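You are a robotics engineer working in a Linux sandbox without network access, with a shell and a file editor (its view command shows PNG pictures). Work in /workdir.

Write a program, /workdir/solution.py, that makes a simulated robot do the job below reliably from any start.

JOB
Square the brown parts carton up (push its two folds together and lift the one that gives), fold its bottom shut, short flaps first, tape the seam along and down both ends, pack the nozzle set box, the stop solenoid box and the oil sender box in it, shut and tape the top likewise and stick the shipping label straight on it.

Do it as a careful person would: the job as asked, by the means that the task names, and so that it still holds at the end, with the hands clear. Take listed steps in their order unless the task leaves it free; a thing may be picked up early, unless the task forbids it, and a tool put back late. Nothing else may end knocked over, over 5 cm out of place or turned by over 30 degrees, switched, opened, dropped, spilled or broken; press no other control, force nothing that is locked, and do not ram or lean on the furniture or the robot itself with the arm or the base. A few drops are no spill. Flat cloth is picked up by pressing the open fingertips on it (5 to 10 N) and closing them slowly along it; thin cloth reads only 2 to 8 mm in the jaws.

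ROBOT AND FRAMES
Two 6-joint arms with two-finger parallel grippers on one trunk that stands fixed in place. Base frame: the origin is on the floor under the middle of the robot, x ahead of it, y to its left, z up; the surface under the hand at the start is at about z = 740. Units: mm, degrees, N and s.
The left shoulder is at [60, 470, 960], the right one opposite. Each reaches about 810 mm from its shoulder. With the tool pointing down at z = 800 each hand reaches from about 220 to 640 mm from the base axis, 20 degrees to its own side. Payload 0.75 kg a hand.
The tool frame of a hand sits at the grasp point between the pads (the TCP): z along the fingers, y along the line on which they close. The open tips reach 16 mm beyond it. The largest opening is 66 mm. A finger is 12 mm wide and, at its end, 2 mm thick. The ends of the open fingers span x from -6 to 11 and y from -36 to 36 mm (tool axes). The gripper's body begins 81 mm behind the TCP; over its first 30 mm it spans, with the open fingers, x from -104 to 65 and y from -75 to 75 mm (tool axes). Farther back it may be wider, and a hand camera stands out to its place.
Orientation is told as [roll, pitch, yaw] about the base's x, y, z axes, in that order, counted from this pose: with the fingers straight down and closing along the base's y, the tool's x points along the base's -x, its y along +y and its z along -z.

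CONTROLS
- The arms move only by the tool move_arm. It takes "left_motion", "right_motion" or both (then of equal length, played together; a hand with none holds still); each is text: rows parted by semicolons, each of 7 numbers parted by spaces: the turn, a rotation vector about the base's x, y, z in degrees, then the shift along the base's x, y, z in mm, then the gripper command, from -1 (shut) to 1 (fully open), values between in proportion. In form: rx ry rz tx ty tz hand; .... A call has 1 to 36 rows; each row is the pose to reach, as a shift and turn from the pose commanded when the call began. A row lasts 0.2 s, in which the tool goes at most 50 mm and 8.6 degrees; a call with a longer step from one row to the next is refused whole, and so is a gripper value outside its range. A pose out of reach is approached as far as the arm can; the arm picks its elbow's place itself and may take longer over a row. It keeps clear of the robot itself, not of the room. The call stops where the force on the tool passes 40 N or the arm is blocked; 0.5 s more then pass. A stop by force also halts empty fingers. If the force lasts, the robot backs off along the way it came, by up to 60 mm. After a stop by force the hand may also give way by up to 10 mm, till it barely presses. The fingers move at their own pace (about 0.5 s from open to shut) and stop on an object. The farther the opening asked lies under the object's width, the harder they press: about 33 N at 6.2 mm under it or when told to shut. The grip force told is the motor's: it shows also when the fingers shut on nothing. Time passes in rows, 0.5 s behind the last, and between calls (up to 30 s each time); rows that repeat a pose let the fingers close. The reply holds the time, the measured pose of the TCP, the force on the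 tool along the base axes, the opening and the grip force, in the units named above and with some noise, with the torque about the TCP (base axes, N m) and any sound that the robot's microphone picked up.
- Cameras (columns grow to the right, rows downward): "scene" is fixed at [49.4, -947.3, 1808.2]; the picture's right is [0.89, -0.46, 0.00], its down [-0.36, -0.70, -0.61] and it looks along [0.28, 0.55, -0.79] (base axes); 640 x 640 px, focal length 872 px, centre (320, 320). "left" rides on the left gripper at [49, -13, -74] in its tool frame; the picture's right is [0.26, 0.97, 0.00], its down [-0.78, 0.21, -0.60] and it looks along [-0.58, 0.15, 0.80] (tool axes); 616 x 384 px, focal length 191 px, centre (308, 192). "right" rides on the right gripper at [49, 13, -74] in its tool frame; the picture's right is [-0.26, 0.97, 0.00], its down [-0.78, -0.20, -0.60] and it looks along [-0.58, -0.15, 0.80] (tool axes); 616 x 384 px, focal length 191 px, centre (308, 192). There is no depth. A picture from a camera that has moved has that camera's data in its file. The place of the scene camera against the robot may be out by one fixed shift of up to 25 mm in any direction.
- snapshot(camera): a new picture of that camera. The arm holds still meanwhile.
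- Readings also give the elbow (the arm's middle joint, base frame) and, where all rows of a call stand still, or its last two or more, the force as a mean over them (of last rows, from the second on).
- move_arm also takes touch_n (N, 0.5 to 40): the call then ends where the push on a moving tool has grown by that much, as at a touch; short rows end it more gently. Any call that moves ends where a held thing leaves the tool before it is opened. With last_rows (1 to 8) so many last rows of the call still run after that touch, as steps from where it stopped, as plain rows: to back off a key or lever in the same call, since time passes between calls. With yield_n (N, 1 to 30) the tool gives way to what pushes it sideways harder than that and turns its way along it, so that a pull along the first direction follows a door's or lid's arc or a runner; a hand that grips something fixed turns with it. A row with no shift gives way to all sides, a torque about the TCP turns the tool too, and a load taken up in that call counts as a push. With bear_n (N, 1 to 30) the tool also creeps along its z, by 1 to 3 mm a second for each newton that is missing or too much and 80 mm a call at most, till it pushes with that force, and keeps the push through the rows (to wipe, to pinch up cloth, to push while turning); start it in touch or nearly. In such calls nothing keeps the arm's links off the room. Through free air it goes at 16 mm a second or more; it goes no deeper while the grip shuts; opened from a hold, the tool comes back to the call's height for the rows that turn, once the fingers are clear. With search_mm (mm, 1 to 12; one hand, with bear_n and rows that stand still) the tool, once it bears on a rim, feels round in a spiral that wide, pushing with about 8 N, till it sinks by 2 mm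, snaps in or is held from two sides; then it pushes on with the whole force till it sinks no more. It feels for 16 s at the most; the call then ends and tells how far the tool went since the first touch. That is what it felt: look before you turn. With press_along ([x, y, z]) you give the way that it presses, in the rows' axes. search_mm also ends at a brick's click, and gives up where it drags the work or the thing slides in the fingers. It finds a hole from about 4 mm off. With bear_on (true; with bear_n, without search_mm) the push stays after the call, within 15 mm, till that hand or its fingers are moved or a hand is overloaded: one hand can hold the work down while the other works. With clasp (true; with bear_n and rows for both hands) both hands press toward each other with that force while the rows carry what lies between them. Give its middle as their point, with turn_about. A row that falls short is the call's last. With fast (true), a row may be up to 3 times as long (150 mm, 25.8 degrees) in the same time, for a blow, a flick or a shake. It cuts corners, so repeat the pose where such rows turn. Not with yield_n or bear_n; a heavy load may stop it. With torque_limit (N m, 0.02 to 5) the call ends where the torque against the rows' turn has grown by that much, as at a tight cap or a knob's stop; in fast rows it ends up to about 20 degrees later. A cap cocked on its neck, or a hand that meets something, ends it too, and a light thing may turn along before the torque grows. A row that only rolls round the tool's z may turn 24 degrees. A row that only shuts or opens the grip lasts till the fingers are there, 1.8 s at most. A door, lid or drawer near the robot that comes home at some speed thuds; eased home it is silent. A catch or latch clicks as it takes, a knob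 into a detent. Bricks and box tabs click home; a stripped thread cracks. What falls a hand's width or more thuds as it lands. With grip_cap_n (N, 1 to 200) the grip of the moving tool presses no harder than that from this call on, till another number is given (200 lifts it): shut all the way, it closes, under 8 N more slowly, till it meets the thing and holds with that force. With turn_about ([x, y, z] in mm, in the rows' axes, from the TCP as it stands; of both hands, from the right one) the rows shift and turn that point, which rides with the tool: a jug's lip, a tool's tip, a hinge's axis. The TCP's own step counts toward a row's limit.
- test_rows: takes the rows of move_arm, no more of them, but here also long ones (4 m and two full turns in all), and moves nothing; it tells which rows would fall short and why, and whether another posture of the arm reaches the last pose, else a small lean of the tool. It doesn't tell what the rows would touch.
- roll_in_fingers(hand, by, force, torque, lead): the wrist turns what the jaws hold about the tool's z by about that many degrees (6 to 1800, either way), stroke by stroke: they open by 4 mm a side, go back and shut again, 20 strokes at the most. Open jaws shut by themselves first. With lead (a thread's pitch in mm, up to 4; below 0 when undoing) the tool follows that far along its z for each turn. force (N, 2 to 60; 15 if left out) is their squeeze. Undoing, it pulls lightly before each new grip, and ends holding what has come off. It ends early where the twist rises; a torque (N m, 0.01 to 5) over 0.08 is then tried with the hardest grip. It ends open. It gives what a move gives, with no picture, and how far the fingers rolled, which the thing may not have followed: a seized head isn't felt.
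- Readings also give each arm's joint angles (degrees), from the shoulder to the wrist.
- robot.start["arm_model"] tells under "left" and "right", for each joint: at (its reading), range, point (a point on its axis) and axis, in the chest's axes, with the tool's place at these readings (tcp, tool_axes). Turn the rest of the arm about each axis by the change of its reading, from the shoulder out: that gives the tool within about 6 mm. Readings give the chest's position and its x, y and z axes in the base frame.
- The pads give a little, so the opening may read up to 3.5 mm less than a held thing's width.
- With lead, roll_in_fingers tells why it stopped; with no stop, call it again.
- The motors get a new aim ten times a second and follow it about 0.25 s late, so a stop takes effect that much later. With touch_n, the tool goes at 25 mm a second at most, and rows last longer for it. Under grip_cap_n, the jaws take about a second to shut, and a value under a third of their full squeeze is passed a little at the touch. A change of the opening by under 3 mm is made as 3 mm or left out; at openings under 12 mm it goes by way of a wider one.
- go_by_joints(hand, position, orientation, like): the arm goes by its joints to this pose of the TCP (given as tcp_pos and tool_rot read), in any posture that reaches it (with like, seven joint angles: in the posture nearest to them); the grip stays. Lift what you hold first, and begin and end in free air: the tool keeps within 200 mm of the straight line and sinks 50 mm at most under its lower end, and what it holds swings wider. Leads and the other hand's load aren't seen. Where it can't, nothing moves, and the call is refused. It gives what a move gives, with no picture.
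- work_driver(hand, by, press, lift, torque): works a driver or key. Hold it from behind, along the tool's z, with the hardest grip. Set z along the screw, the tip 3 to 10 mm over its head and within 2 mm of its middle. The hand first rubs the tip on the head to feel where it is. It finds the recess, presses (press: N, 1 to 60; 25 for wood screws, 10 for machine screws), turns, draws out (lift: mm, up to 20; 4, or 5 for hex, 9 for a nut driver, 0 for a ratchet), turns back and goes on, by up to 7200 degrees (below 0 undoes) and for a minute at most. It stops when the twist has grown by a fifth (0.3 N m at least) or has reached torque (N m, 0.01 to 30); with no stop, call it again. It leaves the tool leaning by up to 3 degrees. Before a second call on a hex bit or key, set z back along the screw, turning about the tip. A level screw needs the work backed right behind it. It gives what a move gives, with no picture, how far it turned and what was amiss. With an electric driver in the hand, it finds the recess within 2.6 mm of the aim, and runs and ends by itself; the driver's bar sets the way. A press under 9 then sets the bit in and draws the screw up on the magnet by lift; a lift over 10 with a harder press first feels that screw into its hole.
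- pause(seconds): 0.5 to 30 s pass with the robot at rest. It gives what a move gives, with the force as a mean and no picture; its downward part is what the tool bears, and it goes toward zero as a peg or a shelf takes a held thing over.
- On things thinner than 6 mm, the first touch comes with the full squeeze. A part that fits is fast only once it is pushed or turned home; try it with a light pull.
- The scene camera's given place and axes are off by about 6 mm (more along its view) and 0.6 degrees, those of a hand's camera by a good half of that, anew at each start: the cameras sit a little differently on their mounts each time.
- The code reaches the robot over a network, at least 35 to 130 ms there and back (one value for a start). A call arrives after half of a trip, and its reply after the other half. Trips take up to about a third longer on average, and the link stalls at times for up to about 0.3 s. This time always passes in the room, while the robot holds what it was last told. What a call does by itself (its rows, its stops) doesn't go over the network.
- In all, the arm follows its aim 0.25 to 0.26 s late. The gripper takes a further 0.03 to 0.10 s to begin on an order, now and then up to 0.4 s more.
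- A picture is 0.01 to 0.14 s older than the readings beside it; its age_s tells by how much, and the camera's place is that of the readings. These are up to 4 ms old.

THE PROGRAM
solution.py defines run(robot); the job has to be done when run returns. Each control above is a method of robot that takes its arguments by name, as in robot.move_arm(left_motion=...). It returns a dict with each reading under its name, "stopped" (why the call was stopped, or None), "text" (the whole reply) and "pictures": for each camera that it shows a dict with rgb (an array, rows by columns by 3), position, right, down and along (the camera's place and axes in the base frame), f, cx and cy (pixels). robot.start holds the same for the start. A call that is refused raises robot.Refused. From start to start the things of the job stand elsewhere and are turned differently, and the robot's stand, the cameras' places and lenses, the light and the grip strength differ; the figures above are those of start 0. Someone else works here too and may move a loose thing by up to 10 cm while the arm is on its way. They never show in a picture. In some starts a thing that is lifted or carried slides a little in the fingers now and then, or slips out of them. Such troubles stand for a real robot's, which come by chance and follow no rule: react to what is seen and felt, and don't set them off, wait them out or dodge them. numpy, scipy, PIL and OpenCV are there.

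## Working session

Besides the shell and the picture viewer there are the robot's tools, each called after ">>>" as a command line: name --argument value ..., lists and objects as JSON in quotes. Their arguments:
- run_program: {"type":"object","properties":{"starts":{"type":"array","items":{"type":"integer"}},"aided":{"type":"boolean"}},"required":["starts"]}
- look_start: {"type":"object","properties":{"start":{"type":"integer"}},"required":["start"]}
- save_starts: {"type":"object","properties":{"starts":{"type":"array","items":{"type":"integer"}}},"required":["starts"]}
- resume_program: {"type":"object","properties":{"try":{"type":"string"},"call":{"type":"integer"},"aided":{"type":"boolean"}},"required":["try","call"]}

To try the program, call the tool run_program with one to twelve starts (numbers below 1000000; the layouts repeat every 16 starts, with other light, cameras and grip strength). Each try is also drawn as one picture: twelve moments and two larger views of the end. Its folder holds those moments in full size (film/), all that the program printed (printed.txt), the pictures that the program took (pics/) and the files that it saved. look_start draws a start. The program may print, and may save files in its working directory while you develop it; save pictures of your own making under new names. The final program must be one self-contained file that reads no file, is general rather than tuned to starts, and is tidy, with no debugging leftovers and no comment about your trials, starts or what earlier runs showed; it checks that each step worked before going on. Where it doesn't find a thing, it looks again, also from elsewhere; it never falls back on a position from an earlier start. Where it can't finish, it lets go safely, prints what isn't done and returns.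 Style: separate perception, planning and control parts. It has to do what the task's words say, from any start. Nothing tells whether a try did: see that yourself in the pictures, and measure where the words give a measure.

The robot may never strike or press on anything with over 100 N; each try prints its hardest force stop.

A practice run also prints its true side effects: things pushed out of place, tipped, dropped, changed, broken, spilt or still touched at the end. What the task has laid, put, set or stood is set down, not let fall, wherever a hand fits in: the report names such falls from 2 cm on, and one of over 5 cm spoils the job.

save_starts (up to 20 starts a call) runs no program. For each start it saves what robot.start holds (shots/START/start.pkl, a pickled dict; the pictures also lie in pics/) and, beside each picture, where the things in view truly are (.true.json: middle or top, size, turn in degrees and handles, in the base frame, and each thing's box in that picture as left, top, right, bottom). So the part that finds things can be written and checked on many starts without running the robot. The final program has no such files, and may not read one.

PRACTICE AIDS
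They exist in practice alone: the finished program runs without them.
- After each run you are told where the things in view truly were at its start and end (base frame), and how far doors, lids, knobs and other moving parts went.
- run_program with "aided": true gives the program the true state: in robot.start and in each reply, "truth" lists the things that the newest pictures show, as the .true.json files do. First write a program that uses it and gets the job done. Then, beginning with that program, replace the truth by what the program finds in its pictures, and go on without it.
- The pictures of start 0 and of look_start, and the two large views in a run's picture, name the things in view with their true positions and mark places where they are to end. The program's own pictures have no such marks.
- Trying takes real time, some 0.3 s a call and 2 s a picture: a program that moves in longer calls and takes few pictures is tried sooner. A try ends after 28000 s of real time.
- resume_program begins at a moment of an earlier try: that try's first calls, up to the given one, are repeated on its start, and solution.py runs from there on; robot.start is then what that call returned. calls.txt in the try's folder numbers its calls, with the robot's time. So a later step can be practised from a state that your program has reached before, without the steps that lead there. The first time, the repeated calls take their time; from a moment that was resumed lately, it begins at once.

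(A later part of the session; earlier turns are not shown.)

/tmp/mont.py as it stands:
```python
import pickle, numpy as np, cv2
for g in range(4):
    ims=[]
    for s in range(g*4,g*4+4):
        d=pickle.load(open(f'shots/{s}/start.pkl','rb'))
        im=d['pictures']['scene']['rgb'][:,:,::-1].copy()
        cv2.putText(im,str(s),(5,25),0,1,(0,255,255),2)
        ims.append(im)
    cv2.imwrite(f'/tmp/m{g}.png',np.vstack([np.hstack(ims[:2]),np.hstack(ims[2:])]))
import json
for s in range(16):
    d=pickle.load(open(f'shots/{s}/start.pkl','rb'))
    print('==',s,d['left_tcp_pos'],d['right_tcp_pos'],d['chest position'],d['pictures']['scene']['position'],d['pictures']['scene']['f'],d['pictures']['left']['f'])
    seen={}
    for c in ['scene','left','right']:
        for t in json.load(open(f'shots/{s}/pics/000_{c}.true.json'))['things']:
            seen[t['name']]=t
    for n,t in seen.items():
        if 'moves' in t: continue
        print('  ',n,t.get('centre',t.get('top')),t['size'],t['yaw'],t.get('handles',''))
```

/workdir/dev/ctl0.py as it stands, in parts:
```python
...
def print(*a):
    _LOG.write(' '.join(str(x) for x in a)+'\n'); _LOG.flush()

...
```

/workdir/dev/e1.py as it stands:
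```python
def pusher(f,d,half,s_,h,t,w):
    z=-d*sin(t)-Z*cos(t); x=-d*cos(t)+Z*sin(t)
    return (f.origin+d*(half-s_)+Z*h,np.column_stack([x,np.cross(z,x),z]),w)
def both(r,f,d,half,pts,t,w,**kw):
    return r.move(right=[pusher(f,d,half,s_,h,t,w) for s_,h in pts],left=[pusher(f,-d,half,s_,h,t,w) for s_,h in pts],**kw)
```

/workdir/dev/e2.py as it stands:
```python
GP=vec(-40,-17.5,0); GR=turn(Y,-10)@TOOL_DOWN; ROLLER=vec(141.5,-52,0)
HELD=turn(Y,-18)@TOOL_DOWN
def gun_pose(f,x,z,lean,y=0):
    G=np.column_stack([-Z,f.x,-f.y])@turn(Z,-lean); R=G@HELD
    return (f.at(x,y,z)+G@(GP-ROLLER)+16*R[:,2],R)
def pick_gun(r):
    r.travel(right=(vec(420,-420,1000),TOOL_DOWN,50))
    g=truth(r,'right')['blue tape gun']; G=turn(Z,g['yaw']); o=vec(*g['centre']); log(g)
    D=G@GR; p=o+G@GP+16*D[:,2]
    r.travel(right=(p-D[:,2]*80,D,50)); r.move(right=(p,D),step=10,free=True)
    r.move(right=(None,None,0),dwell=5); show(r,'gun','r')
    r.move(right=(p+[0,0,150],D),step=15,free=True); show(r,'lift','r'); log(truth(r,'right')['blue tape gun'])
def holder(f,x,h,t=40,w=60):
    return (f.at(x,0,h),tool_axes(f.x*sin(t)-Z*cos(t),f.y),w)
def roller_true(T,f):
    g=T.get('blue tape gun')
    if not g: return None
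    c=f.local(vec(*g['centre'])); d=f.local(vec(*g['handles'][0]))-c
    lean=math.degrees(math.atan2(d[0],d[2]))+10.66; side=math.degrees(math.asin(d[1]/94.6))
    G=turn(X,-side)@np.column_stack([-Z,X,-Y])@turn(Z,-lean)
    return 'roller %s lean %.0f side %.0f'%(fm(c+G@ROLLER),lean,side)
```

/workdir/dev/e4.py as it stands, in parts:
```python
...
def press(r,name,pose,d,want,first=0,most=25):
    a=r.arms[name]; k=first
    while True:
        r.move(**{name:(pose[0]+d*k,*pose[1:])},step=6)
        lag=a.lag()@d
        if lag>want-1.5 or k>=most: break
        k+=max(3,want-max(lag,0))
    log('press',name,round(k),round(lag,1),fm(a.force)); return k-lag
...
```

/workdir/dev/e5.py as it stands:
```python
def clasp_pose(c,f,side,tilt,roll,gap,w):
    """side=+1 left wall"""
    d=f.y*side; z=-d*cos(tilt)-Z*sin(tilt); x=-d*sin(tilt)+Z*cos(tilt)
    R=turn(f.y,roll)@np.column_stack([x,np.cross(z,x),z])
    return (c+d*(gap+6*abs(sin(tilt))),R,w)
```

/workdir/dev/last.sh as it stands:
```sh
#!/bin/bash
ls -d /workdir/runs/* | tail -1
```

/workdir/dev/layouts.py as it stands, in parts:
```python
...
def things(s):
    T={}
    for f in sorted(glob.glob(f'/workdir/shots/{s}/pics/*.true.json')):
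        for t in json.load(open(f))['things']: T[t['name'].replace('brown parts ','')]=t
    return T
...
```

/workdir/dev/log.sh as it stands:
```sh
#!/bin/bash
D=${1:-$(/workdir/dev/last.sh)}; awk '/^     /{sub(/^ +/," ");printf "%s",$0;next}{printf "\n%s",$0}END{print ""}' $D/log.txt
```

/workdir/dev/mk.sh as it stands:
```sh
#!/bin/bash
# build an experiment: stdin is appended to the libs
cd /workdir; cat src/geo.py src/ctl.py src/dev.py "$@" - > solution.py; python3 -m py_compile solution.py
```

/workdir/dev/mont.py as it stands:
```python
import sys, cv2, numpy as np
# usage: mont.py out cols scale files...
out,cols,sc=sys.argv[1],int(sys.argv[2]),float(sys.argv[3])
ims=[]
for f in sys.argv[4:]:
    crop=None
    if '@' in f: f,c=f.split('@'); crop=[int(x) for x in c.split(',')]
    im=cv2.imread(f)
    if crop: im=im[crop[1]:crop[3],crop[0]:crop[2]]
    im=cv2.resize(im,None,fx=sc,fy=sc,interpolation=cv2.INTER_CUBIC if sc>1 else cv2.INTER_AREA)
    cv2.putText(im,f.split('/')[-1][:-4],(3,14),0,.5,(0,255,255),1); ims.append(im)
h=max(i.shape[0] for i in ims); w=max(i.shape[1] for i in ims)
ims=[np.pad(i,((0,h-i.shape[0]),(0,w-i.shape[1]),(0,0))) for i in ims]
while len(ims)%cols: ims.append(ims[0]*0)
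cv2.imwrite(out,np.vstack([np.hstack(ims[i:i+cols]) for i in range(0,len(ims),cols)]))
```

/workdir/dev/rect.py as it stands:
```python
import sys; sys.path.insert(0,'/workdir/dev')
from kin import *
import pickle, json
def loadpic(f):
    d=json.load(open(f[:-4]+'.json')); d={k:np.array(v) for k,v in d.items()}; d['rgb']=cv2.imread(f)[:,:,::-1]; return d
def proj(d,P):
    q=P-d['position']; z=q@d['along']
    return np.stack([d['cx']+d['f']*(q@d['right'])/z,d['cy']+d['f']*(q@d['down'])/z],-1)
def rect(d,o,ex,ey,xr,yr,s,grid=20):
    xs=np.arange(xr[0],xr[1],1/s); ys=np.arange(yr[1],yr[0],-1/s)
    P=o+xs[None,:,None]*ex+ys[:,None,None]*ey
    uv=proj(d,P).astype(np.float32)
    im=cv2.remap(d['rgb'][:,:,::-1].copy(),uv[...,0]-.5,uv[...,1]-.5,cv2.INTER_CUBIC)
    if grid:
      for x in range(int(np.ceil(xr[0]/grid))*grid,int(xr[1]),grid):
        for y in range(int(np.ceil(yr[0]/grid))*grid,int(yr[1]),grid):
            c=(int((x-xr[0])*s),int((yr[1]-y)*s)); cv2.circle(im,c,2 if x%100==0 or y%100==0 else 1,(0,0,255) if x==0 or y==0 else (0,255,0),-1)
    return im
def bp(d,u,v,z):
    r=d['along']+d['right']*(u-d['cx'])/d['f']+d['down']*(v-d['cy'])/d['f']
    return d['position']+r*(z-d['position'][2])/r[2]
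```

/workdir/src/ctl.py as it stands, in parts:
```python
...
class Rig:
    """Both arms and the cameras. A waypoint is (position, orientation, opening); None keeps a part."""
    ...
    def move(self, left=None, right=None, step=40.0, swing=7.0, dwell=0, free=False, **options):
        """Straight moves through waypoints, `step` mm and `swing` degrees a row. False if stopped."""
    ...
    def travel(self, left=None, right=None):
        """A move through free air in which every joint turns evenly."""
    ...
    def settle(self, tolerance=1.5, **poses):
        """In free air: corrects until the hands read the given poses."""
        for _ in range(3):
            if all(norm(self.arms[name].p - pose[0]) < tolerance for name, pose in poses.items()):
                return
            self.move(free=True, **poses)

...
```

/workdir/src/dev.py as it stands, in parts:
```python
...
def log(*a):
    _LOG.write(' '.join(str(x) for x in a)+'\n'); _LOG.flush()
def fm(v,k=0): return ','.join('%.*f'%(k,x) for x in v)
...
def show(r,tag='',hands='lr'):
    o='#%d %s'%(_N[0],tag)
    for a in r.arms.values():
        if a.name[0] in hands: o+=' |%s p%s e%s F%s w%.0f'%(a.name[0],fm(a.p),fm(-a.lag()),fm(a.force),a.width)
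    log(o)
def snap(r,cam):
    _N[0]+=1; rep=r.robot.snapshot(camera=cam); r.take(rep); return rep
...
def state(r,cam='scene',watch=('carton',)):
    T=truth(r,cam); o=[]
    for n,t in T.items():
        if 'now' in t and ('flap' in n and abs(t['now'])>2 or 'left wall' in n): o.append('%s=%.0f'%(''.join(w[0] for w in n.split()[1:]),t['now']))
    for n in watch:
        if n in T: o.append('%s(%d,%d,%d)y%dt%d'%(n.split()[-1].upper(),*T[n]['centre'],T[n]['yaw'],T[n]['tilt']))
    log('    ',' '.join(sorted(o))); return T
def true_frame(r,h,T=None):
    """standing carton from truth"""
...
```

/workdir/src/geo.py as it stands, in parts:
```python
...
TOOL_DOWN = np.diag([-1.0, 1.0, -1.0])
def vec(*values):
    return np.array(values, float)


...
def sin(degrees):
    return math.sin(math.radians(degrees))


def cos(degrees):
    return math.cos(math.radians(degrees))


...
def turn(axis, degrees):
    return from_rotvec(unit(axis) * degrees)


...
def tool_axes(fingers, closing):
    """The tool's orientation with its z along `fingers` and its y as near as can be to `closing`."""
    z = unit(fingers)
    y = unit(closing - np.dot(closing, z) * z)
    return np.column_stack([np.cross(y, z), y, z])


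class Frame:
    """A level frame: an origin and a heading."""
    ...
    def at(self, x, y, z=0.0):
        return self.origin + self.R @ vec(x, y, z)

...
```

>>> resume_program --try "052_start2" --call 217 --aided true

```text
start 2: the program ran to its end; ended at 380 s after 39 calls; force stops 3, the hardest at 41 N; side effects: none; picture: runs/053_start2/film.png
truly, at the start (base frame, mm): brown parts carton middle [390.0, -63.0, 742.0], turned -94.0 degrees; nozzle set box middle [224.0, 260.0, 756.0], turned 66.0 degrees; brown parts carton inside top [346.0, -60.0, 813.0], turned -94.0 degrees; stop solenoid box middle [317.0, 104.0, 762.0], turned -113.0 degrees; oil sender box middle [335.0, 281.0, 760.0], turned -20.0 degrees; shipping label middle [449.0, 228.0, 815.0], turned -58.0 degrees; label feeder middle [477.0, 245.0, 777.0], turned -58.0 degrees; brown parts carton left bottom flap middle [310.0, -28.0, 748.0], turned to 0.0 degrees (shut 90.0, open 0.0); brown parts carton front bottom flap middle [304.0, -57.0, 742.0], turned to 0.0 degrees (shut 90.0, open 0.0); brown parts carton back bottom flap middle [294.0, -197.0, 751.0], turned to 0.0 degrees (shut 90.0, open 0.0); brown parts carton left wall middle [393.0, -33.0, 748.0], turned to 2.0 degrees (shut 90.0, open 0.0); brown parts carton back wall middle [381.0, -203.0, 751.0], turned to 178.0 degrees (shut 90.0, open 0.0); brown parts carton left top flap middle [475.0, -39.0, 748.0], turned to 0.0 degrees (shut 90.0, open 0.0); brown parts carton front top flap middle [477.0, -70.0, 742.0], turned to 0.0 degrees (shut 90.0, open 0.0); brown parts carton back top flap middle [467.0, -209.0, 751.0], turned to 0.0 degrees (shut 90.0, open 0.0)
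truly, at the end (base frame, mm): brown parts carton middle [431.0, 10.0, 861.0], turned 163.0 degrees; nozzle set box middle [224.0, 260.0, 756.0], turned 66.0 degrees; brown parts carton inside top [410.0, -59.0, 906.0], turned 163.0 degrees; stop solenoid box middle [315.0, 127.0, 762.0], turned -112.0 degrees; oil sender box middle [335.0, 281.0, 760.0], turned -20.0 degrees; shipping label middle [449.0, 228.0, 815.0], turned -58.0 degrees; brown parts carton front bottom flap middle [421.0, -24.0, 912.0], turned to 90.4 degrees (shut 90.0, open 0.0); brown parts carton back bottom flap middle [397.0, -92.0, 912.0], turned to 90.1 degrees (shut 90.0, open 0.0); brown parts carton right bottom flap middle [345.0, -40.0, 905.0], turned to 95.2 degrees (shut 90.0, open 0.0); brown parts carton back wall middle [386.0, -127.0, 861.0], turned to 91.6 degrees (shut 90.0, open 0.0); brown parts carton right wall middle [311.0, -29.0, 861.0], turned to 88.4 degrees (shut 90.0, open 0.0); brown parts carton left bottom flap middle [472.0, -76.0, 905.0], turned to 94.6 degrees (shut 90.0, open 0.0); brown parts carton left wall middle [506.0, -87.0, 861.0], turned to 88.4 degrees (shut 90.0, open 0.0); brown parts carton front top flap middle [430.0, 9.0, 775.0], turned to 1.5 degrees (shut 90.0, open 0.0); brown parts carton back top flap middle [386.0, -127.0, 775.0], turned to -1.4 degrees (shut 90.0, open 0.0); brown parts carton right top flap middle [311.0, -29.0, 779.0], turned to -0.0 degrees (shut 90.0, open 0.0)
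truly, parts that move: brown parts carton left bottom flap turns from 90 (shut) to 0 (open) degrees: 0 at the start, 0 to 94.9 on the way, 94.6 at the end; brown parts carton front bottom flap turns from 90 (shut) to 0 (open) degrees: 0 at the start, 0 to 90.4 on the way, 90.4 at the end; brown parts carton back bottom flap turns from 90 (shut) to 0 (open) degrees: 0 at the start, 0 to 90.4 on the way, 90.1 at the end; brown parts carton left wall turns from 90 (shut) to 0 (open) degrees: 2 at the start, 2 to 88.4 on the way, 88.4 at the end; brown parts carton back wall turns from 90 (shut) to 0 (open) degrees: 178 at the start, 91.6 to 178 on the way, 91.6 at the end; brown parts carton left top flap turns from 90 (shut) to 0 (open) degrees: 0 at the start, 0 to 0 on the way, -0 at the end; brown parts carton front top flap turns from 90 (shut) to 0 (open) degrees: 0 at the start, 0 to 3.9 on the way, 1.5 at the end; brown parts carton back top flap turns from 90 (shut) to 0 (open) degrees: 0 at the start, -6.8 to 0.6 on the way, -1.4 at the end
```

```bash
cd /workdir; dev/log.sh; D=$(dev/last.sh);  tail -1 $D/calls.txt; python3 dev/mont.py /tmp/m.png 3 0.8 $(ls $D/pics/*scene.png | tail -6 | sed 's/$/@74,100,640,534/')
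```

```text
-64.72415608604756 27.70917031369461
61,-23,119,36,23,86
41,6,72,33,61,139
c_tool -38,18,13 pitch 39.4 pry -10.0
{'name': 'blue tape gun', 'centre': [395.0, -515.0, 793.0], 'size': [307.0, 125.0, 58.0], 'yaw': 26.0, 'tilt': 3, 'foot_top_z': [757.0, 829.0], 'handles': [[319.0, -572.0, 797.0]]}
#10 down |r p374,-551,754 e5,-2,5 F-6,1,12 w22
{'name': 'blue tape gun', 'centre': [397.0, -515.0, 769.0], 'size': [307.0, 125.0, 58.0], 'yaw': 28.0, 'tilt': 0, 'foot_top_z': [740.0, 798.0], 'handles': [[323.0, -575.0, 769.0]]}
{'name': 'blue tape gun', 'centre': [398.0, -515.0, 769.0], 'size': [307.0, 125.0, 58.0], 'yaw': 29.0, 'tilt': 0, 'foot_top_z': [740.0, 798.0], 'handles': [[324.0, -575.0, 769.0]]}
[370.  -60.5   0. ] -9.0 CARTON(383,10,861)y171t90 bbf=90 fbf=90 lbf=95 lw=88 rbf=96
#22 clasp |l p388,20,847 e7,11,-8 F-3,16,1 w0 |r p362,-140,850 e3,-10,-5 F-6,-17,1 w60 CARTON(380,11,861)y173t89 bbf=90 fbf=90 lbf=95 lw=88 rbf=96
#24 lift |l p381,11,925 e-0,2,-0 F-0,-1,-2 w0 |r p358,-130,925 e-1,-0,-0 F-1,0,-4 w60 CARTON(390,0,861)y164t90 bbf=90 fbf=90 lbf=95 lw=88 rbf=95
#26 30 |l p381,10,924 e0,1,-1 F4,-3,-2 w0 |r p359,-127,934 e-0,3,9 F-2,0,10 w60
#27 60 |l p385,9,926 e4,2,1 F-3,5,4 w0 |r p358,-124,943 e-2,4,18 F-5,-2,18 w58
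#28 90 |l p382,5,933 e2,-0,8 F-5,5,8 w0 |r p360,-127,926 e0,-2,1 F-5,-4,5 w60 CARTON(408,11,861)y165t90 bbf=90 fbf=90 lbf=95 lw=88 rbf=95
#30 120 |l p379,6,934 e-2,-1,9 F-7,3,8 w0 |r p359,-130,925 e-1,-2,-0 F-1,-1,-4 w60
#31 150 |l p381,7,932 e-0,-1,7 F6,-5,4 w0 |r p360,-131,926 e1,-1,1 F2,0,-2 w60
#32 180 |l p379,9,929 e-2,-0,4 F5,-5,1 w0 |r p358,-132,925 e-1,-2,-0 F5,2,-1 w60 CARTON(428,11,861)y163t90 bbf=90 fbf=90 lbf=95 rbf=95
  STOP#34 stopped in row 8 (left hand): the force on the tool passed its limit a []
  STOP#35 stopped in row 26 (left hand): the force on the tool passed its limit  []
#35 down |l p399,-14,930 e-0,-0,-0 F-0,0,2 w0 |r p363,-129,825 e-0,-0,-0 F0,-0,-0 w60 CARTON(431,11,861)y163t90 bbf=90 fbf=90 lbf=95 rbf=95
  STOP#37 stopped in row 12 (left hand): the force on the tool passed its limit  [] CARTON(431,10,861)y163t90 bbf=90 fbf=90 lbf=95 lw=88 rbf=95
256 380.1 s snapshot
```

View /tmp/m.png

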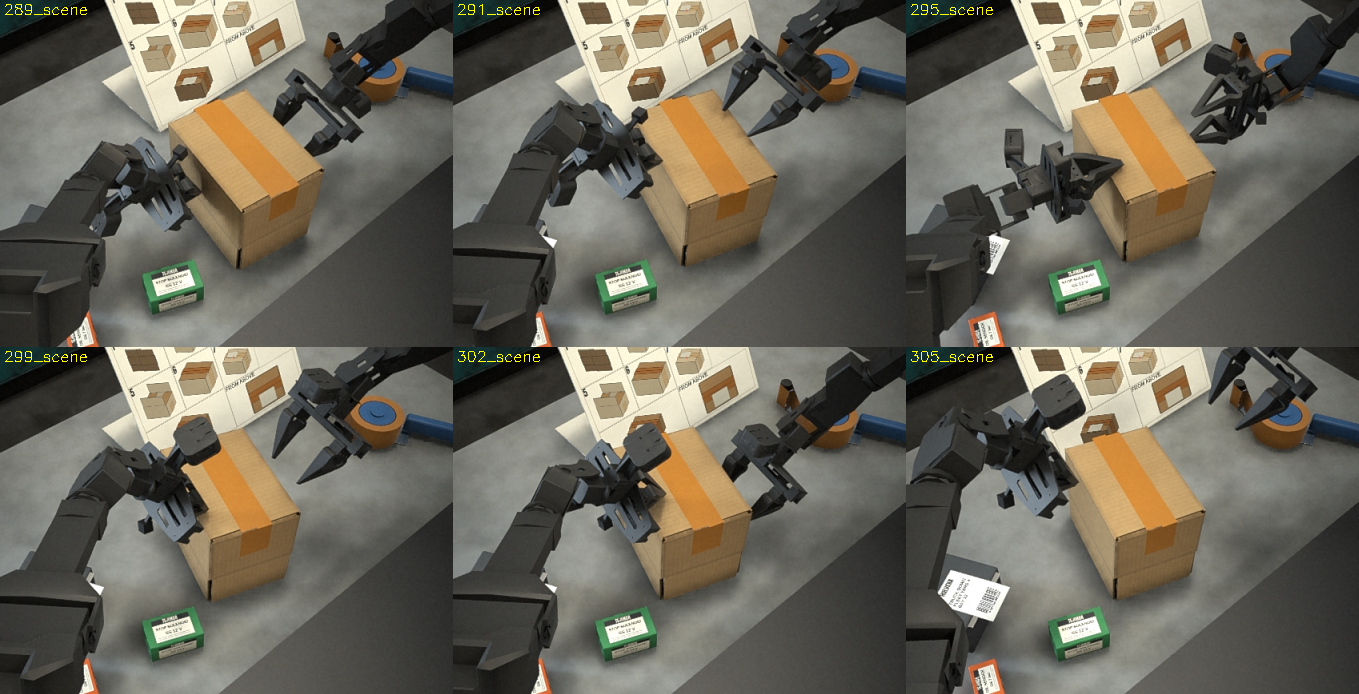

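```bash
cd /workdir; dev/mk.sh dev/e1.py dev/e2.py dev/e4.py dev/e5.py <<'E'
def run(robot):
    r=Rig(robot); r.right.opening=60; r.left.opening=0
    f=Frame((370,-60.5,0),-9)
    def C(z,t,ro,gap): return dict(left=clasp_pose(f.at(0,0,z),f,1,t,ro,gap,0),right=clasp_pose(f.at(0,0,z),f,-1,t,ro,gap,60))
    r.move(**C(855,45,0,72),step=4); show(r,'clasp'); state(r); snap(r,'left'); snap(r,'right')
    r.move(**C(855,45,0,66),step=4); show(r,'clasp'); state(r)
    for z in (862,870,880,890,900):
        r.move(**C(z,45,0,66),step=3); show(r,z); state(r)
E
```

```text
(no output)
```

>>> resume_program --try "053_start2" --call 238 --aided true

```text
start 2: the program ran to its end; ended at 362 s after 16 calls; force stops 0; side effects: pk carton is still touched; pk carton back is still touched; picture: runs/054_start2/film.png
truly, at the start (base frame, mm): brown parts carton middle [390.0, -63.0, 742.0], turned -94.0 degrees; nozzle set box middle [224.0, 260.0, 756.0], turned 66.0 degrees; brown parts carton inside top [346.0, -60.0, 813.0], turned -94.0 degrees; stop solenoid box middle [317.0, 104.0, 762.0], turned -113.0 degrees; oil sender box middle [335.0, 281.0, 760.0], turned -20.0 degrees; shipping label middle [449.0, 228.0, 815.0], turned -58.0 degrees; label feeder middle [477.0, 245.0, 777.0], turned -58.0 degrees; brown parts carton left bottom flap middle [310.0, -28.0, 748.0], turned to 0.0 degrees (shut 90.0, open 0.0); brown parts carton front bottom flap middle [304.0, -57.0, 742.0], turned to 0.0 degrees (shut 90.0, open 0.0); brown parts carton back bottom flap middle [294.0, -197.0, 751.0], turned to 0.0 degrees (shut 90.0, open 0.0); brown parts carton left wall middle [393.0, -33.0, 748.0], turned to 2.0 degrees (shut 90.0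, open 0.0); brown parts carton back wall middle [381.0, -203.0, 751.0], turned to 178.0 degrees (shut 90.0, open 0.0); brown parts carton left top flap middle [475.0, -39.0, 748.0], turned to 0.0 degrees (shut 90.0, open 0.0); brown parts carton front top flap middle [477.0, -70.0, 742.0], turned to 0.0 degrees (shut 90.0, open 0.0); brown parts carton back top flap middle [467.0, -209.0, 751.0], turned to 0.0 degrees (shut 90.0, open 0.0)
truly, at the end (base frame, mm): brown parts carton middle [381.0, 9.0, 859.0], turned 172.0 degrees; nozzle set box middle [224.0, 260.0, 756.0], turned 66.0 degrees; brown parts carton inside top [373.0, -52.0, 917.0], turned 172.0 degrees; stop solenoid box middle [315.0, 127.0, 762.0], turned -112.0 degrees; oil sender box middle [335.0, 281.0, 760.0], turned -20.0 degrees; shipping label middle [449.0, 228.0, 815.0], turned -58.0 degrees; brown parts carton back wall middle [358.0, -130.0, 888.0], turned to 91.6 degrees (shut 90.0, open 0.0); brown parts carton front bottom flap middle [378.0, -15.0, 916.0], turned to 90.3 degrees (shut 90.0, open 0.0); brown parts carton back bottom flap middle [364.0, -85.0, 930.0], turned to 90.2 degrees (shut 90.0, open 0.0); brown parts carton left bottom flap middle [437.0, -60.0, 916.0], turned to 94.7 degrees (shut 90.0, open 0.0); brown parts carton right bottom flap middle [305.0, -43.0, 916.0], turned to 95.4 degrees (shut 90.0, open 0.0); brown parts carton back top flap middle [356.0, -146.0, 803.0], turned to 0.5 degrees (shut 90.0, open 0.0); brown parts carton front top flap middle [379.0, -8.0, 775.0], turned to 0.4 degrees (shut 90.0, open 0.0); brown parts carton left wall middle [470.0, -74.0, 874.0], turned to 88.4 degrees (shut 90.0, open 0.0); brown parts carton right wall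 middle [269.0, -46.0, 873.0], turned to 88.4 degrees (shut 90.0, open 0.0); brown parts carton right top flap middle [266.0, -62.0, 793.0], turned to -0.0 degrees (shut 90.0, open 0.0)
truly, parts that move: brown parts carton left bottom flap turns from 90 (shut) to 0 (open) degrees: 0 at the start, 0 to 94.8 on the way, 94.7 at the end; brown parts carton front bottom flap turns from 90 (shut) to 0 (open) degrees: 0 at the start, 0 to 90.4 on the way, 90.3 at the end; brown parts carton back bottom flap turns from 90 (shut) to 0 (open) degrees: 0 at the start, 0 to 90.3 on the way, 90.2 at the end; brown parts carton left wall turns from 90 (shut) to 0 (open) degrees: 2 at the start, 2 to 88.4 on the way, 88.4 at the end; brown parts carton back wall turns from 90 (shut) to 0 (open) degrees: 178 at the start, 91.6 to 178 on the way, 91.6 at the end; brown parts carton left top flap turns from 90 (shut) to 0 (open) degrees: 0 at the start, 0 to 0 on the way, 0 at the end; brown parts carton front top flap turns from 90 (shut) to 0 (open) degrees: 0 at the start, 0 to 0.8 on the way, 0.4 at the end; brown parts carton back top flap turns from 90 (shut) to 0 (open) degrees: 0 at the start, 0 to 0.5 on the way, 0.5 at the end
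```

```bash
cd /workdir; dev/log.sh; D=$(dev/last.sh); python3 dev/mont.py /tmp/m.png 3 0.8 $D/pics/*left.png $D/pics/*right.png $(ls $D/pics/*scene.png | tail -3 | head -1 | sed 's/$/@74,100,640,484/')
```

```text
#1 clasp |l p386,21,843 e4,6,-12 F-4,12,0 w0 |r p365,-138,863 e7,-2,8 F-5,-11,2 w60 CARTON(382,14,861)y172t83 bbf=90 fbf=90 lbf=95 lw=88 rbf=96
#5 clasp |l p389,21,838 e8,12,-17 F-3,17,-2 w0 |r p369,-136,861 e10,-6,6 F-6,-18,3 w60 CARTON(382,17,860)y172t80 bbf=90 fbf=90 lbf=95 lw=88 rbf=95
#7 862 |l p390,21,842 e9,12,-20 F2,12,-7 w0 |r p369,-135,870 e10,-5,8 F-2,-12,-1 w60 CARTON(382,16,859)y172t78 bbf=90 fbf=90 lbf=95 lw=88 rbf=95
#9 870 |l p389,22,850 e8,13,-20 F2,13,-7 w0 |r p368,-134,879 e9,-5,9 F-2,-14,-0 w60 CARTON(382,15,859)y172t78 bbf=90 fbf=90 lbf=95 lw=88 rbf=95
#11 880 |l p389,22,862 e8,13,-18 F0,11,-6 w0 |r p367,-135,889 e8,-5,9 F-3,-12,-1 w60 CARTON(382,13,859)y172t79 bbf=90 fbf=90 lbf=95 lw=88 rbf=95
#13 890 |l p389,22,872 e8,13,-18 F3,12,-6 w0 |r p367,-135,898 e8,-5,8 F-4,-13,-0 w60 CARTON(381,11,859)y172t79 bbf=90 fbf=90 lbf=95 lw=88 rbf=95
#15 900 |l p389,22,881 e8,13,-19 F2,13,-6 w0 |r p367,-134,909 e8,-4,9 F-2,-12,-1 w60 CARTON(381,9,859)y172t79 bbf=90 fbf=90 lbf=95 lw=88 rbf=95
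```

View /tmp/m.png

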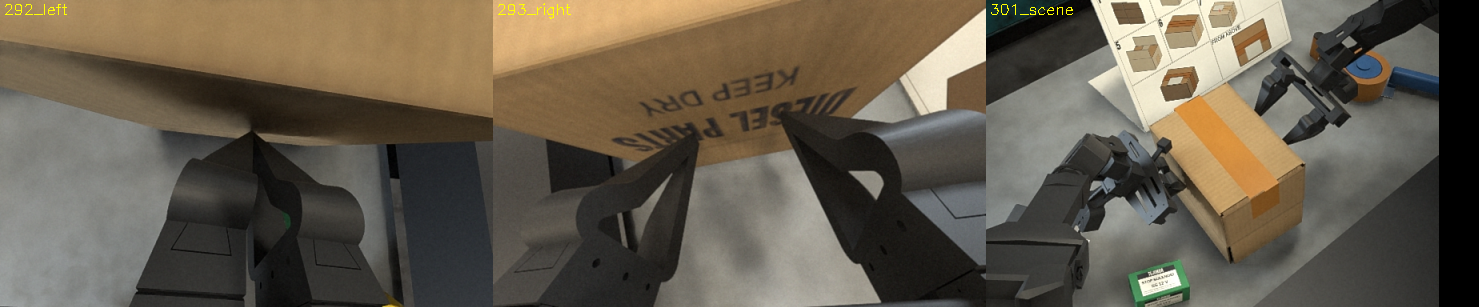

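```bash
cd /workdir; dev/mk.sh dev/e1.py dev/e2.py dev/e4.py dev/e5.py <<'E'
def run(robot):
    r=Rig(robot); r.right.opening=60; r.left.opening=0
    f=Frame((370,-60.5,0),-9)
    def C(z,t,ro,gap,w=60): return dict(left=clasp_pose(f.at(0,0,z),f,1,t,ro,gap,w),right=clasp_pose(f.at(0,0,z),f,-1,t,ro,gap,w))
    r.move(**C(1000,45,0,110),free=True)
    r.travel(**C(1000,-10,-180,110)); r.move(**C(860,-10,-180,100),free=True); r.settle(**C(860,-10,-180,88))
    r.move(**C(860,-10,-180,68),step=4); show(r,'clasp'); state(r)
    for z in (875,900):
        r.move(**C(z,-10,-180,68),step=30); show(r,z); state(r)
    robot.pause(seconds=3); state(r)
    r.move(**C(860,-10,-180,68),step=8); r.move(**C(860,-10,-180,95),step=8); r.move(**C(1000,-10,-180,110),free=True)
    f=true_frame(r,915); r.travel(right=(f.at(0,0,40),tool_axes(-Z,f.x),60))
    press(r,'right',(f.at(0,0,0),tool_axes(-Z,f.x),60),-Z,6); state(r)
    r.move(right=(r.right.goal[0]-f.y*25,None),step=4); show(r,'drag','r'); state(r)
E
```

```text
(no output)
```

>>> resume_program --try "053_start2" --call 238 --aided true

```text
start 2: the program ran to its end; ended at 388 s after 24 calls; force stops 0; side effects: pk carton back bottom is still touched; picture: runs/055_start2/film.png
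truly, at the start (base frame, mm): brown parts carton middle [390.0, -63.0, 742.0], turned -94.0 degrees; nozzle set box middle [224.0, 260.0, 756.0], turned 66.0 degrees; brown parts carton inside top [346.0, -60.0, 813.0], turned -94.0 degrees; stop solenoid box middle [317.0, 104.0, 762.0], turned -113.0 degrees; oil sender box middle [335.0, 281.0, 760.0], turned -20.0 degrees; shipping label middle [449.0, 228.0, 815.0], turned -58.0 degrees; label feeder middle [477.0, 245.0, 777.0], turned -58.0 degrees; brown parts carton left bottom flap middle [310.0, -28.0, 748.0], turned to 0.0 degrees (shut 90.0, open 0.0); brown parts carton front bottom flap middle [304.0, -57.0, 742.0], turned to 0.0 degrees (shut 90.0, open 0.0); brown parts carton back bottom flap middle [294.0, -197.0, 751.0], turned to 0.0 degrees (shut 90.0, open 0.0); brown parts carton left wall middle [393.0, -33.0, 748.0], turned to 2.0 degrees (shut 90.0, open 0.0); brown parts carton back wall middle [381.0, -203.0, 751.0], turned to 178.0 degrees (shut 90.0, open 0.0); brown parts carton left top flap middle [475.0, -39.0, 748.0], turned to 0.0 degrees (shut 90.0, open 0.0); brown parts carton front top flap middle [477.0, -70.0, 742.0], turned to 0.0 degrees (shut 90.0, open 0.0); brown parts carton back top flap middle [467.0, -209.0, 751.0], turned to 0.0 degrees (shut 90.0, open 0.0)
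truly, at the end (base frame, mm): brown parts carton middle [381.0, -12.0, 861.0], turned 172.0 degrees; nozzle set box middle [224.0, 260.0, 756.0], turned 66.0 degrees; brown parts carton inside top [372.0, -83.0, 906.0], turned 172.0 degrees; stop solenoid box middle [315.0, 127.0, 762.0], turned -112.0 degrees; oil sender box middle [335.0, 281.0, 760.0], turned -20.0 degrees; shipping label middle [449.0, 228.0, 815.0], turned -58.0 degrees; brown parts carton back bottom flap middle [363.0, -119.0, 912.0], turned to 90.2 degrees (shut 90.0, open 0.0); brown parts carton front bottom flap middle [377.0, -48.0, 912.0], turned to 90.3 degrees (shut 90.0, open 0.0); brown parts carton right bottom flap middle [304.0, -75.0, 905.0], turned to 95.4 degrees (shut 90.0, open 0.0); brown parts carton left bottom flap middle [436.0, -91.0, 905.0], turned to 94.7 degrees (shut 90.0, open 0.0); brown parts carton back wall middle [358.0, -154.0, 861.0], turned to 91.6 degrees (shut 90.0, open 0.0); brown parts carton right wall middle [269.0, -69.0, 861.0], turned to 88.4 degrees (shut 90.0, open 0.0); brown parts carton left wall middle [471.0, -97.0, 861.0], turned to 88.4 degrees (shut 90.0, open 0.0); brown parts carton front top flap middle [381.0, -12.0, 775.0], turned to 0.2 degrees (shut 90.0, open 0.0); brown parts carton right top flap middle [269.0, -69.0, 779.0], turned to -0.0 degrees (shut 90.0, open 0.0); label feeder middle [477.0, 245.0, 777.0], turned -58.0 degrees
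truly, parts that move: brown parts carton left bottom flap turns from 90 (shut) to 0 (open) degrees: 0 at the start, 0 to 94.8 on the way, 94.7 at the end; brown parts carton front bottom flap turns from 90 (shut) to 0 (open) degrees: 0 at the start, 0 to 90.4 on the way, 90.3 at the end; brown parts carton back bottom flap turns from 90 (shut) to 0 (open) degrees: 0 at the start, 0 to 90.3 on the way, 90.2 at the end; brown parts carton left wall turns from 90 (shut) to 0 (open) degrees: 2 at the start, 2 to 88.4 on the way, 88.4 at the end; brown parts carton back wall turns from 90 (shut) to 0 (open) degrees: 178 at the start, 91.6 to 178 on the way, 91.6 at the end; brown parts carton left top flap turns from 90 (shut) to 0 (open) degrees: 0 at the start, 0 to 0 on the way, 0 at the end; brown parts carton front top flap turns from 90 (shut) to 0 (open) degrees: 0 at the start, 0 to 4.2 on the way, 0.2 at the end; brown parts carton back top flap turns from 90 (shut) to 0 (open) degrees: 0 at the start, -1 to 2.5 on the way, 2.5 at the end
```

```bash
cd /workdir; dev/log.sh
```

```text
#7 clasp |l p395,16,863 e14,9,3 F-4,20,7 w60 |r p369,-137,861 e10,-8,1 F-8,-20,6 w60 CARTON(395,8,861)y170t90 bbf=90 fbf=90 lbf=95 lw=88 rbf=95
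#9 875 |l p392,18,867 e11,10,-8 F6,9,-6 w60 |r p364,-135,872 e5,-7,-3 F1,-12,-3 w60 CARTON(392,9,865)y169t87 bbf=90 fbf=90 lbf=95 lw=88 rbf=95
#11 900 |l p392,18,889 e11,10,-11 F6,12,-7 w60 |r p365,-135,900 e6,-6,-0 F2,-13,-2 w60 CARTON(392,9,886)y170t84 bbf=90 fbf=90 lbf=95 lw=88 rbf=95 CARTON(392,9,887)y169t85 bbf=90 fbf=90 lbf=95 lw=88 rbf=95
press right 6 5.2 2,4,14 CARTON(389,11,861)y169t90 bbf=90 fbf=90 ftf=3 rbf=95
#22 drag |r p370,-85,915 e1,0,6 F4,8,3 w60 CARTON(381,-12,861)y172t90 bbf=90 btf=2 fbf=90 rbf=95
```

```bash
cd /workdir; dev/mk.sh dev/e1.py dev/e2.py dev/e4.py dev/e5.py <<'E'
def run(robot):
    r=Rig(robot); r.right.opening=60; r.left.opening=60
    r.move(right=(r.right.p+[0,0,60],None),free=True); r.travel(left=(vec(380,300,1050),TOOL_DOWN,60))
    sg=1
    for t in (0,15,25,35,50,-15,-25,-35,-50):
        f=true_frame(r,915); c0=f.origin
        R=tool_axes(f.y*sin(abs(t))-Z*cos(t),-f.x)
        if t<0: R=R@turn(Z,180)
        if t==-15: r.move(right=(r.right.p+[0,-50,80],None),free=True)
        r.travel(right=(f.at(0,0,50),R,60)); r.settle(right=(f.at(0,0,25),R))
        k=press(r,'right',(f.at(0,0,8),R,60),-Z,5); z=r.right.p[2]
        r.move(right=(r.right.goal[0]+f.x*20*sg,None),step=5); sg=-sg
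        r.move(right=(r.right.p+[0,0,50],None),step=15,free=True)
        log('tilt',t,'xz',round(R[2,0],2),'z',round(z,1),'moved',fm(true_frame(r,915).origin-c0))
E
```

```text
(no output)
```

>>> resume_program --try "055_start2" --call 262 --aided true

```text
start 2: the program ran to its end; ended at 487 s after 103 calls; force stops 0; side effects: none; picture: runs/056_start2/film.png
truly, at the start (base frame, mm): brown parts carton middle [390.0, -63.0, 742.0], turned -94.0 degrees; nozzle set box middle [224.0, 260.0, 756.0], turned 66.0 degrees; brown parts carton inside top [346.0, -60.0, 813.0], turned -94.0 degrees; stop solenoid box middle [317.0, 104.0, 762.0], turned -113.0 degrees; oil sender box middle [335.0, 281.0, 760.0], turned -20.0 degrees; shipping label middle [449.0, 228.0, 815.0], turned -58.0 degrees; label feeder middle [477.0, 245.0, 777.0], turned -58.0 degrees; brown parts carton left bottom flap middle [310.0, -28.0, 748.0], turned to 0.0 degrees (shut 90.0, open 0.0); brown parts carton front bottom flap middle [304.0, -57.0, 742.0], turned to 0.0 degrees (shut 90.0, open 0.0); brown parts carton back bottom flap middle [294.0, -197.0, 751.0], turned to 0.0 degrees (shut 90.0, open 0.0); brown parts carton left wall middle [393.0, -33.0, 748.0], turned to 2.0 degrees (shut 90.0, open 0.0); brown parts carton back wall middle [381.0, -203.0, 751.0], turned to 178.0 degrees (shut 90.0, open 0.0); brown parts carton left top flap middle [475.0, -39.0, 748.0], turned to 0.0 degrees (shut 90.0, open 0.0); brown parts carton front top flap middle [477.0, -70.0, 742.0], turned to 0.0 degrees (shut 90.0, open 0.0); brown parts carton back top flap middle [467.0, -209.0, 751.0], turned to 0.0 degrees (shut 90.0, open 0.0)
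truly, at the end (base frame, mm): brown parts carton middle [366.0, -5.0, 861.0], turned 174.0 degrees; nozzle set box middle [224.0, 260.0, 756.0], turned 66.0 degrees; brown parts carton inside top [358.0, -76.0, 906.0], turned 174.0 degrees; stop solenoid box middle [315.0, 127.0, 762.0], turned -112.0 degrees; oil sender box middle [335.0, 281.0, 760.0], turned -20.0 degrees; shipping label middle [449.0, 228.0, 815.0], turned -58.0 degrees; brown parts carton back bottom flap middle [350.0, -112.0, 912.0], turned to 90.4 degrees (shut 90.0, open 0.0); brown parts carton front bottom flap middle [362.0, -40.0, 912.0], turned to 90.3 degrees (shut 90.0, open 0.0); brown parts carton left bottom flap middle [422.0, -83.0, 905.0], turned to 94.6 degrees (shut 90.0, open 0.0); brown parts carton right bottom flap middle [290.0, -70.0, 905.0], turned to 95.2 degrees (shut 90.0, open 0.0); brown parts carton back wall middle [346.0, -147.0, 861.0], turned to 91.6 degrees (shut 90.0, open 0.0); brown parts carton left wall middle [457.0, -88.0, 861.0], turned to 88.4 degrees (shut 90.0, open 0.0); brown parts carton right wall middle [255.0, -65.0, 861.0], turned to 88.4 degrees (shut 90.0, open 0.0); brown parts carton front top flap middle [366.0, -6.0, 775.0], turned to 1.1 degrees (shut 90.0, open 0.0); brown parts carton right top flap middle [255.0, -65.0, 779.0], turned to -0.0 degrees (shut 90.0, open 0.0); label feeder middle [477.0, 245.0, 777.0], turned -58.0 degrees
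truly, parts that move: brown parts carton left bottom flap turns from 90 (shut) to 0 (open) degrees: 0 at the start, 0 to 94.8 on the way, 94.6 at the end; brown parts carton front bottom flap turns from 90 (shut) to 0 (open) degrees: 0 at the start, 0 to 90.4 on the way, 90.3 at the end; brown parts carton back bottom flap turns from 90 (shut) to 0 (open) degrees: 0 at the start, 0 to 90.4 on the way, 90.4 at the end; brown parts carton left wall turns from 90 (shut) to 0 (open) degrees: 2 at the start, 2 to 88.4 on the way, 88.4 at the end; brown parts carton back wall turns from 90 (shut) to 0 (open) degrees: 178 at the start, 91.6 to 178 on the way, 91.6 at the end; brown parts carton left top flap turns from 90 (shut) to 0 (open) degrees: 0 at the start, 0 to 0 on the way, 0 at the end; brown parts carton front top flap turns from 90 (shut) to 0 (open) degrees: 0 at the start, 0 to 4.2 on the way, 1.1 at the end; brown parts carton back top flap turns from 90 (shut) to 0 (open) degrees: 0 at the start, -1.9 to 2.5 on the way, 0.1 at the end
```

```bash
cd /workdir; dev/log.sh
```

```text
press right 15 6.2 3,5,15
tilt 0 xz -0.0 z 914.3 moved 18,-2,0
press right 13 6.4 0,2,16
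tilt 15 xz -0.26 z 916.4 moved -17,2,0
press right 10 6.0 1,1,8
tilt 25 xz -0.42 z 918.5 moved 20,0,0
press right 8 5.7 -0,-1,9
tilt 35 xz -0.57 z 920.7 moved -18,4,0
press right 4 4.7 1,-1,7
tilt 50 xz -0.77 z 923.6 moved 0,0,0
press right 13 4.7 2,1,12
tilt -15 xz 0.26 z 914.6 moved -18,3,0
press right 13 5.5 -0,0,8
tilt -25 xz 0.42 z 915.6 moved 17,-2,0
press right 10 3.6 1,-1,8
tilt -35 xz 0.57 z 916.6 moved -20,2,0
press right 8 3.6 1,2,4
tilt -50 xz 0.77 z 918.5 moved 5,-1,0
```

```bash
cd /workdir; python3 dev/layouts.py >/dev/null; python3 - <<'E'
import sys; sys.path.insert(0,'/workdir/dev')
from layouts import *
for s in range(16):
    T=things(s); print(s,*['%s(%d,%d)%d'%(n.split()[-2 if 'box' in n else -1][:3],*T[n]['centre'][:2],T[n]['yaw']) for n in ('carton','label feeder','shipping label','blue tape gun','nozzle set box','stop solenoid box','oil sender box') if n in T])
E
```

```text
0 car(366,-256)-79 lab(541,13)-116 gun(451,-584)-2 set(282,13)-82 sol(376,9)-95 sen(370,155)-25
1 car(470,-94)-68 fee(550,197)-91 lab(517,198)-91 set(361,281)-170 sol(346,110)-40 sen(544,86)-159
2 car(390,-63)-94 fee(477,245)-58 lab(449,228)-58 set(224,260)66 sol(317,104)-113 sen(335,281)-20
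3 car(437,-37)-67 lab(570,246)-113 set(332,293)116 sol(436,280)-118 sen(577,84)177
4 fee(615,231)-80 lab(583,225)-80 gun(498,-456)-12 set(404,92)170 sol(458,175)10 sen(361,333)-40
5 car(382,-45)-88 fee(517,250)-80 lab(485,244)-80 set(345,104)-179 sol(615,76)-102 sen(303,340)41
6 car(398,-123)-105 fee(500,195)-125 lab(472,214)-125 set(276,141)88 sol(433,67)175 sen(361,153)-84
7 car(354,-90)-110 fee(510,249)-107 lab(478,259)-107 set(349,327)-24 sol(309,153)-165 sen(450,103)-131
8 car(405,-137)-68 lab(554,155)-80 gun(458,-514)10 set(410,57)6 sol(544,20)-85 sen(438,201)-141
9 car(313,-139)-71 fee(561,190)-70 lab(530,179)-70 gun(473,-486)-13 set(322,168)-15 sol(381,261)-81 sen(416,75)-97
10 lab(488,113)-56 gun(429,-536)-2 set(314,136)-58 sol(366,9)155 sen(564,-2)101
11 car(395,-170)-96 lab(493,115)-82 set(367,68)111 sol(570,-69)-95 sen(401,187)-180
12 car(381,-182)-68 lab(458,111)-100 set(333,160)102 sol(358,10)-140 sen(544,-42)93
13 car(337,-33)-20 fee(414,249)-98 lab(382,253)-98 set(323,403)137 sol(543,161)-83 sen(401,122)15
14 car(485,-197)-71 fee(463,155)-108 lab(432,165)-108 gun(469,-552)17 set(360,-23)-163 sol(532,26)-20 sen(333,110)-141
15 car(409,-259)-85 fee(556,22)-91 lab(523,23)-91 set(376,8)160 sol(298,-121)-98 sen(360,147)133
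```

View /tmp/m.png

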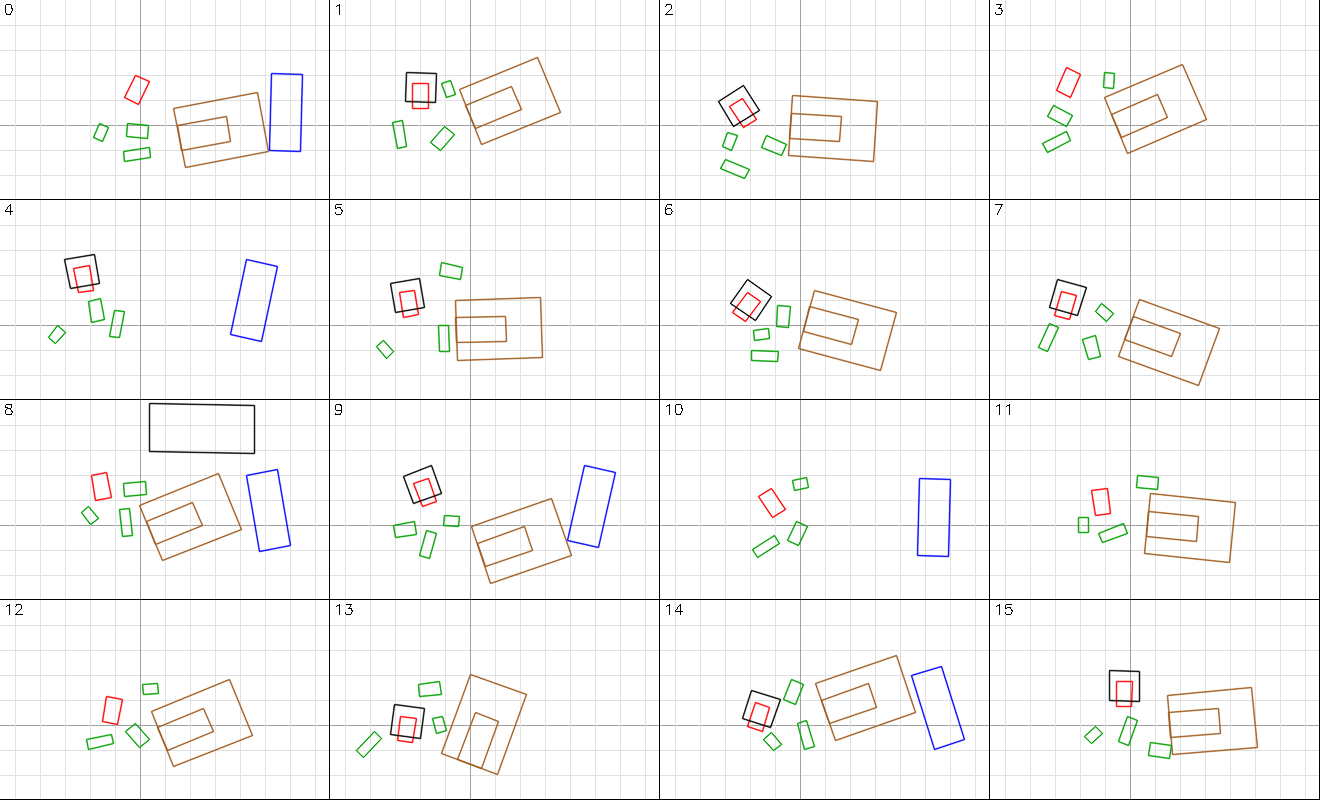

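```bash
cd /workdir; cat > dev/e5.py <<'E'
def clasp_pose(c,f,side,roll,gap,w=60):
    """side=+1 left wall"""
    tilt=25*cos(roll)
    d=f.y*side; z=-d*cos(tilt)-Z*sin(tilt); x=-d*sin(tilt)+Z*cos(tilt)
    R=turn(f.y,roll)@np.column_stack([x,np.cross(z,x),z])
    return (c+d*(gap+max(10*sin(tilt),-4*sin(tilt))),R,w)
E
dev/mk.sh dev/e1.py dev/e2.py dev/e4.py dev/e5.py <<'E'
def run(robot):
    r=Rig(robot); r.right.opening=60; r.left.opening=60
    f=true_frame(r,740); log(f.origin,f.yaw)
    def C(e,z,ro,gap): return dict(left=clasp_pose(f.at(e,0,z),f,1,ro,gap),right=clasp_pose(f.at(e,0,z),f,-1,ro,gap))
    def path(pts,**k):
        P=[C(*p) for p in pts]; r.move(left=[p['left'] for p in P],right=[p['right'] for p in P],**k); show(r,pts[-1]); state(r)
    r.travel(**C(35,280,0,110)); r.move(**C(35,150,0,100),free=True); r.settle(**C(35,150,0,90))
    path([(35,150,0,68)],step=4)
    path([(35,222,0,68)],step=20)
    path([(35-97*k/15,222,-6*k,68) for k in range(1,16)])
    path([(-62,150,-90,68)],step=20)
    path([(-62,136,-90,68)],step=4)
    path([(-62,138,-90,92)],step=8,free=True)
    r.move(**C(-2,139,-90,90),free=True); r.settle(**C(-2,139,-90,90))
    path([(-2,139,-90,68)],step=4)
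    path([(-2,182,-90,68)],step=20)
    path([(-2-33*k/15,182,-90-6*k,68) for k in range(1,16)])
    path([(-35,98,-180,68)],step=20)
    path([(-35,82,-180,68)],step=4)
    path([(-35,85,-180,95)],step=8,free=True)
    path([(-35,280,-180,150)],free=True)
E
```

```text
(no output)
```

>>> resume_program --try "056_start2" --call 365 --aided true

```text
start 2: the program ran to its end; ended at 523 s after 36 calls; force stops 0; side effects: none; picture: runs/057_start2/film.png
truly, at the start (base frame, mm): brown parts carton middle [390.0, -63.0, 742.0], turned -94.0 degrees; nozzle set box middle [224.0, 260.0, 756.0], turned 66.0 degrees; brown parts carton inside top [346.0, -60.0, 813.0], turned -94.0 degrees; stop solenoid box middle [317.0, 104.0, 762.0], turned -113.0 degrees; oil sender box middle [335.0, 281.0, 760.0], turned -20.0 degrees; shipping label middle [449.0, 228.0, 815.0], turned -58.0 degrees; label feeder middle [477.0, 245.0, 777.0], turned -58.0 degrees; brown parts carton left bottom flap middle [310.0, -28.0, 748.0], turned to 0.0 degrees (shut 90.0, open 0.0); brown parts carton front bottom flap middle [304.0, -57.0, 742.0], turned to 0.0 degrees (shut 90.0, open 0.0); brown parts carton back bottom flap middle [294.0, -197.0, 751.0], turned to 0.0 degrees (shut 90.0, open 0.0); brown parts carton left wall middle [393.0, -33.0, 748.0], turned to 2.0 degrees (shut 90.0, open 0.0); brown parts carton back wall middle [381.0, -203.0, 751.0], turned to 178.0 degrees (shut 90.0, open 0.0); brown parts carton left top flap middle [475.0, -39.0, 748.0], turned to 0.0 degrees (shut 90.0, open 0.0); brown parts carton front top flap middle [477.0, -70.0, 742.0], turned to 0.0 degrees (shut 90.0, open 0.0); brown parts carton back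 top flap middle [467.0, -209.0, 751.0], turned to 0.0 degrees (shut 90.0, open 0.0)
truly, at the end (base frame, mm): brown parts carton middle [500.0, -26.0, 861.0], turned 174.0 degrees; nozzle set box middle [224.0, 260.0, 756.0], turned 66.0 degrees; brown parts carton inside top [492.0, -98.0, 906.0], turned 174.0 degrees; stop solenoid box middle [315.0, 127.0, 762.0], turned -112.0 degrees; oil sender box middle [335.0, 281.0, 760.0], turned -20.0 degrees; shipping label middle [449.0, 228.0, 815.0], turned -58.0 degrees; brown parts carton right bottom flap middle [425.0, -91.0, 906.0], turned to 94.4 degrees (shut 90.0, open 0.0); brown parts carton right wall middle [389.0, -87.0, 861.0], turned to 88.4 degrees (shut 90.0, open 0.0); brown parts carton back bottom flap middle [485.0, -133.0, 912.0], turned to 90.3 degrees (shut 90.0, open 0.0); brown parts carton front bottom flap middle [496.0, -62.0, 912.0], turned to 90.2 degrees (shut 90.0, open 0.0); brown parts carton back wall middle [481.0, -169.0, 861.0], turned to 91.6 degrees (shut 90.0, open 0.0); brown parts carton right top flap middle [389.0, -87.0, 779.0], turned to -0.1 degrees (shut 90.0, open 0.0); brown parts carton front top flap middle [500.0, -27.0, 775.0], turned to 1.2 degrees (shut 90.0, open 0.0); label feeder middle [477.0, 245.0, 777.0], turned -58.0 degrees; brown parts carton left wall middle [592.0, -108.0, 861.0], turned to 88.4 degrees (shut 90.0, open 0.0); blue tape gun middle [398.0, -515.0, 769.0], turned 29.0 degrees
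truly, parts that move: brown parts carton left bottom flap turns from 90 (shut) to 0 (open) degrees: 0 at the start, 0 to 94.7 on the way, 93.9 at the end; brown parts carton front bottom flap turns from 90 (shut) to 0 (open) degrees: 0 at the start, 0 to 90.3 on the way, 90.2 at the end; brown parts carton back bottom flap turns from 90 (shut) to 0 (open) degrees: 0 at the start, 0 to 90.4 on the way, 90.3 at the end; brown parts carton left wall turns from 90 (shut) to 0 (open) degrees: 2 at the start, 2 to 88.4 on the way, 88.4 at the end; brown parts carton back wall turns from 90 (shut) to 0 (open) degrees: 178 at the start, 91.6 to 178 on the way, 91.6 at the end; brown parts carton left top flap turns from 90 (shut) to 0 (open) degrees: 0 at the start, 0 to 0 on the way, 0 at the end; brown parts carton front top flap turns from 90 (shut) to 0 (open) degrees: 0 at the start, 0 to 3.7 on the way, 1.2 at the end; brown parts carton back top flap turns from 90 (shut) to 0 (open) degrees: 0 at the start, 0 to 0 on the way, 0 at the end
```

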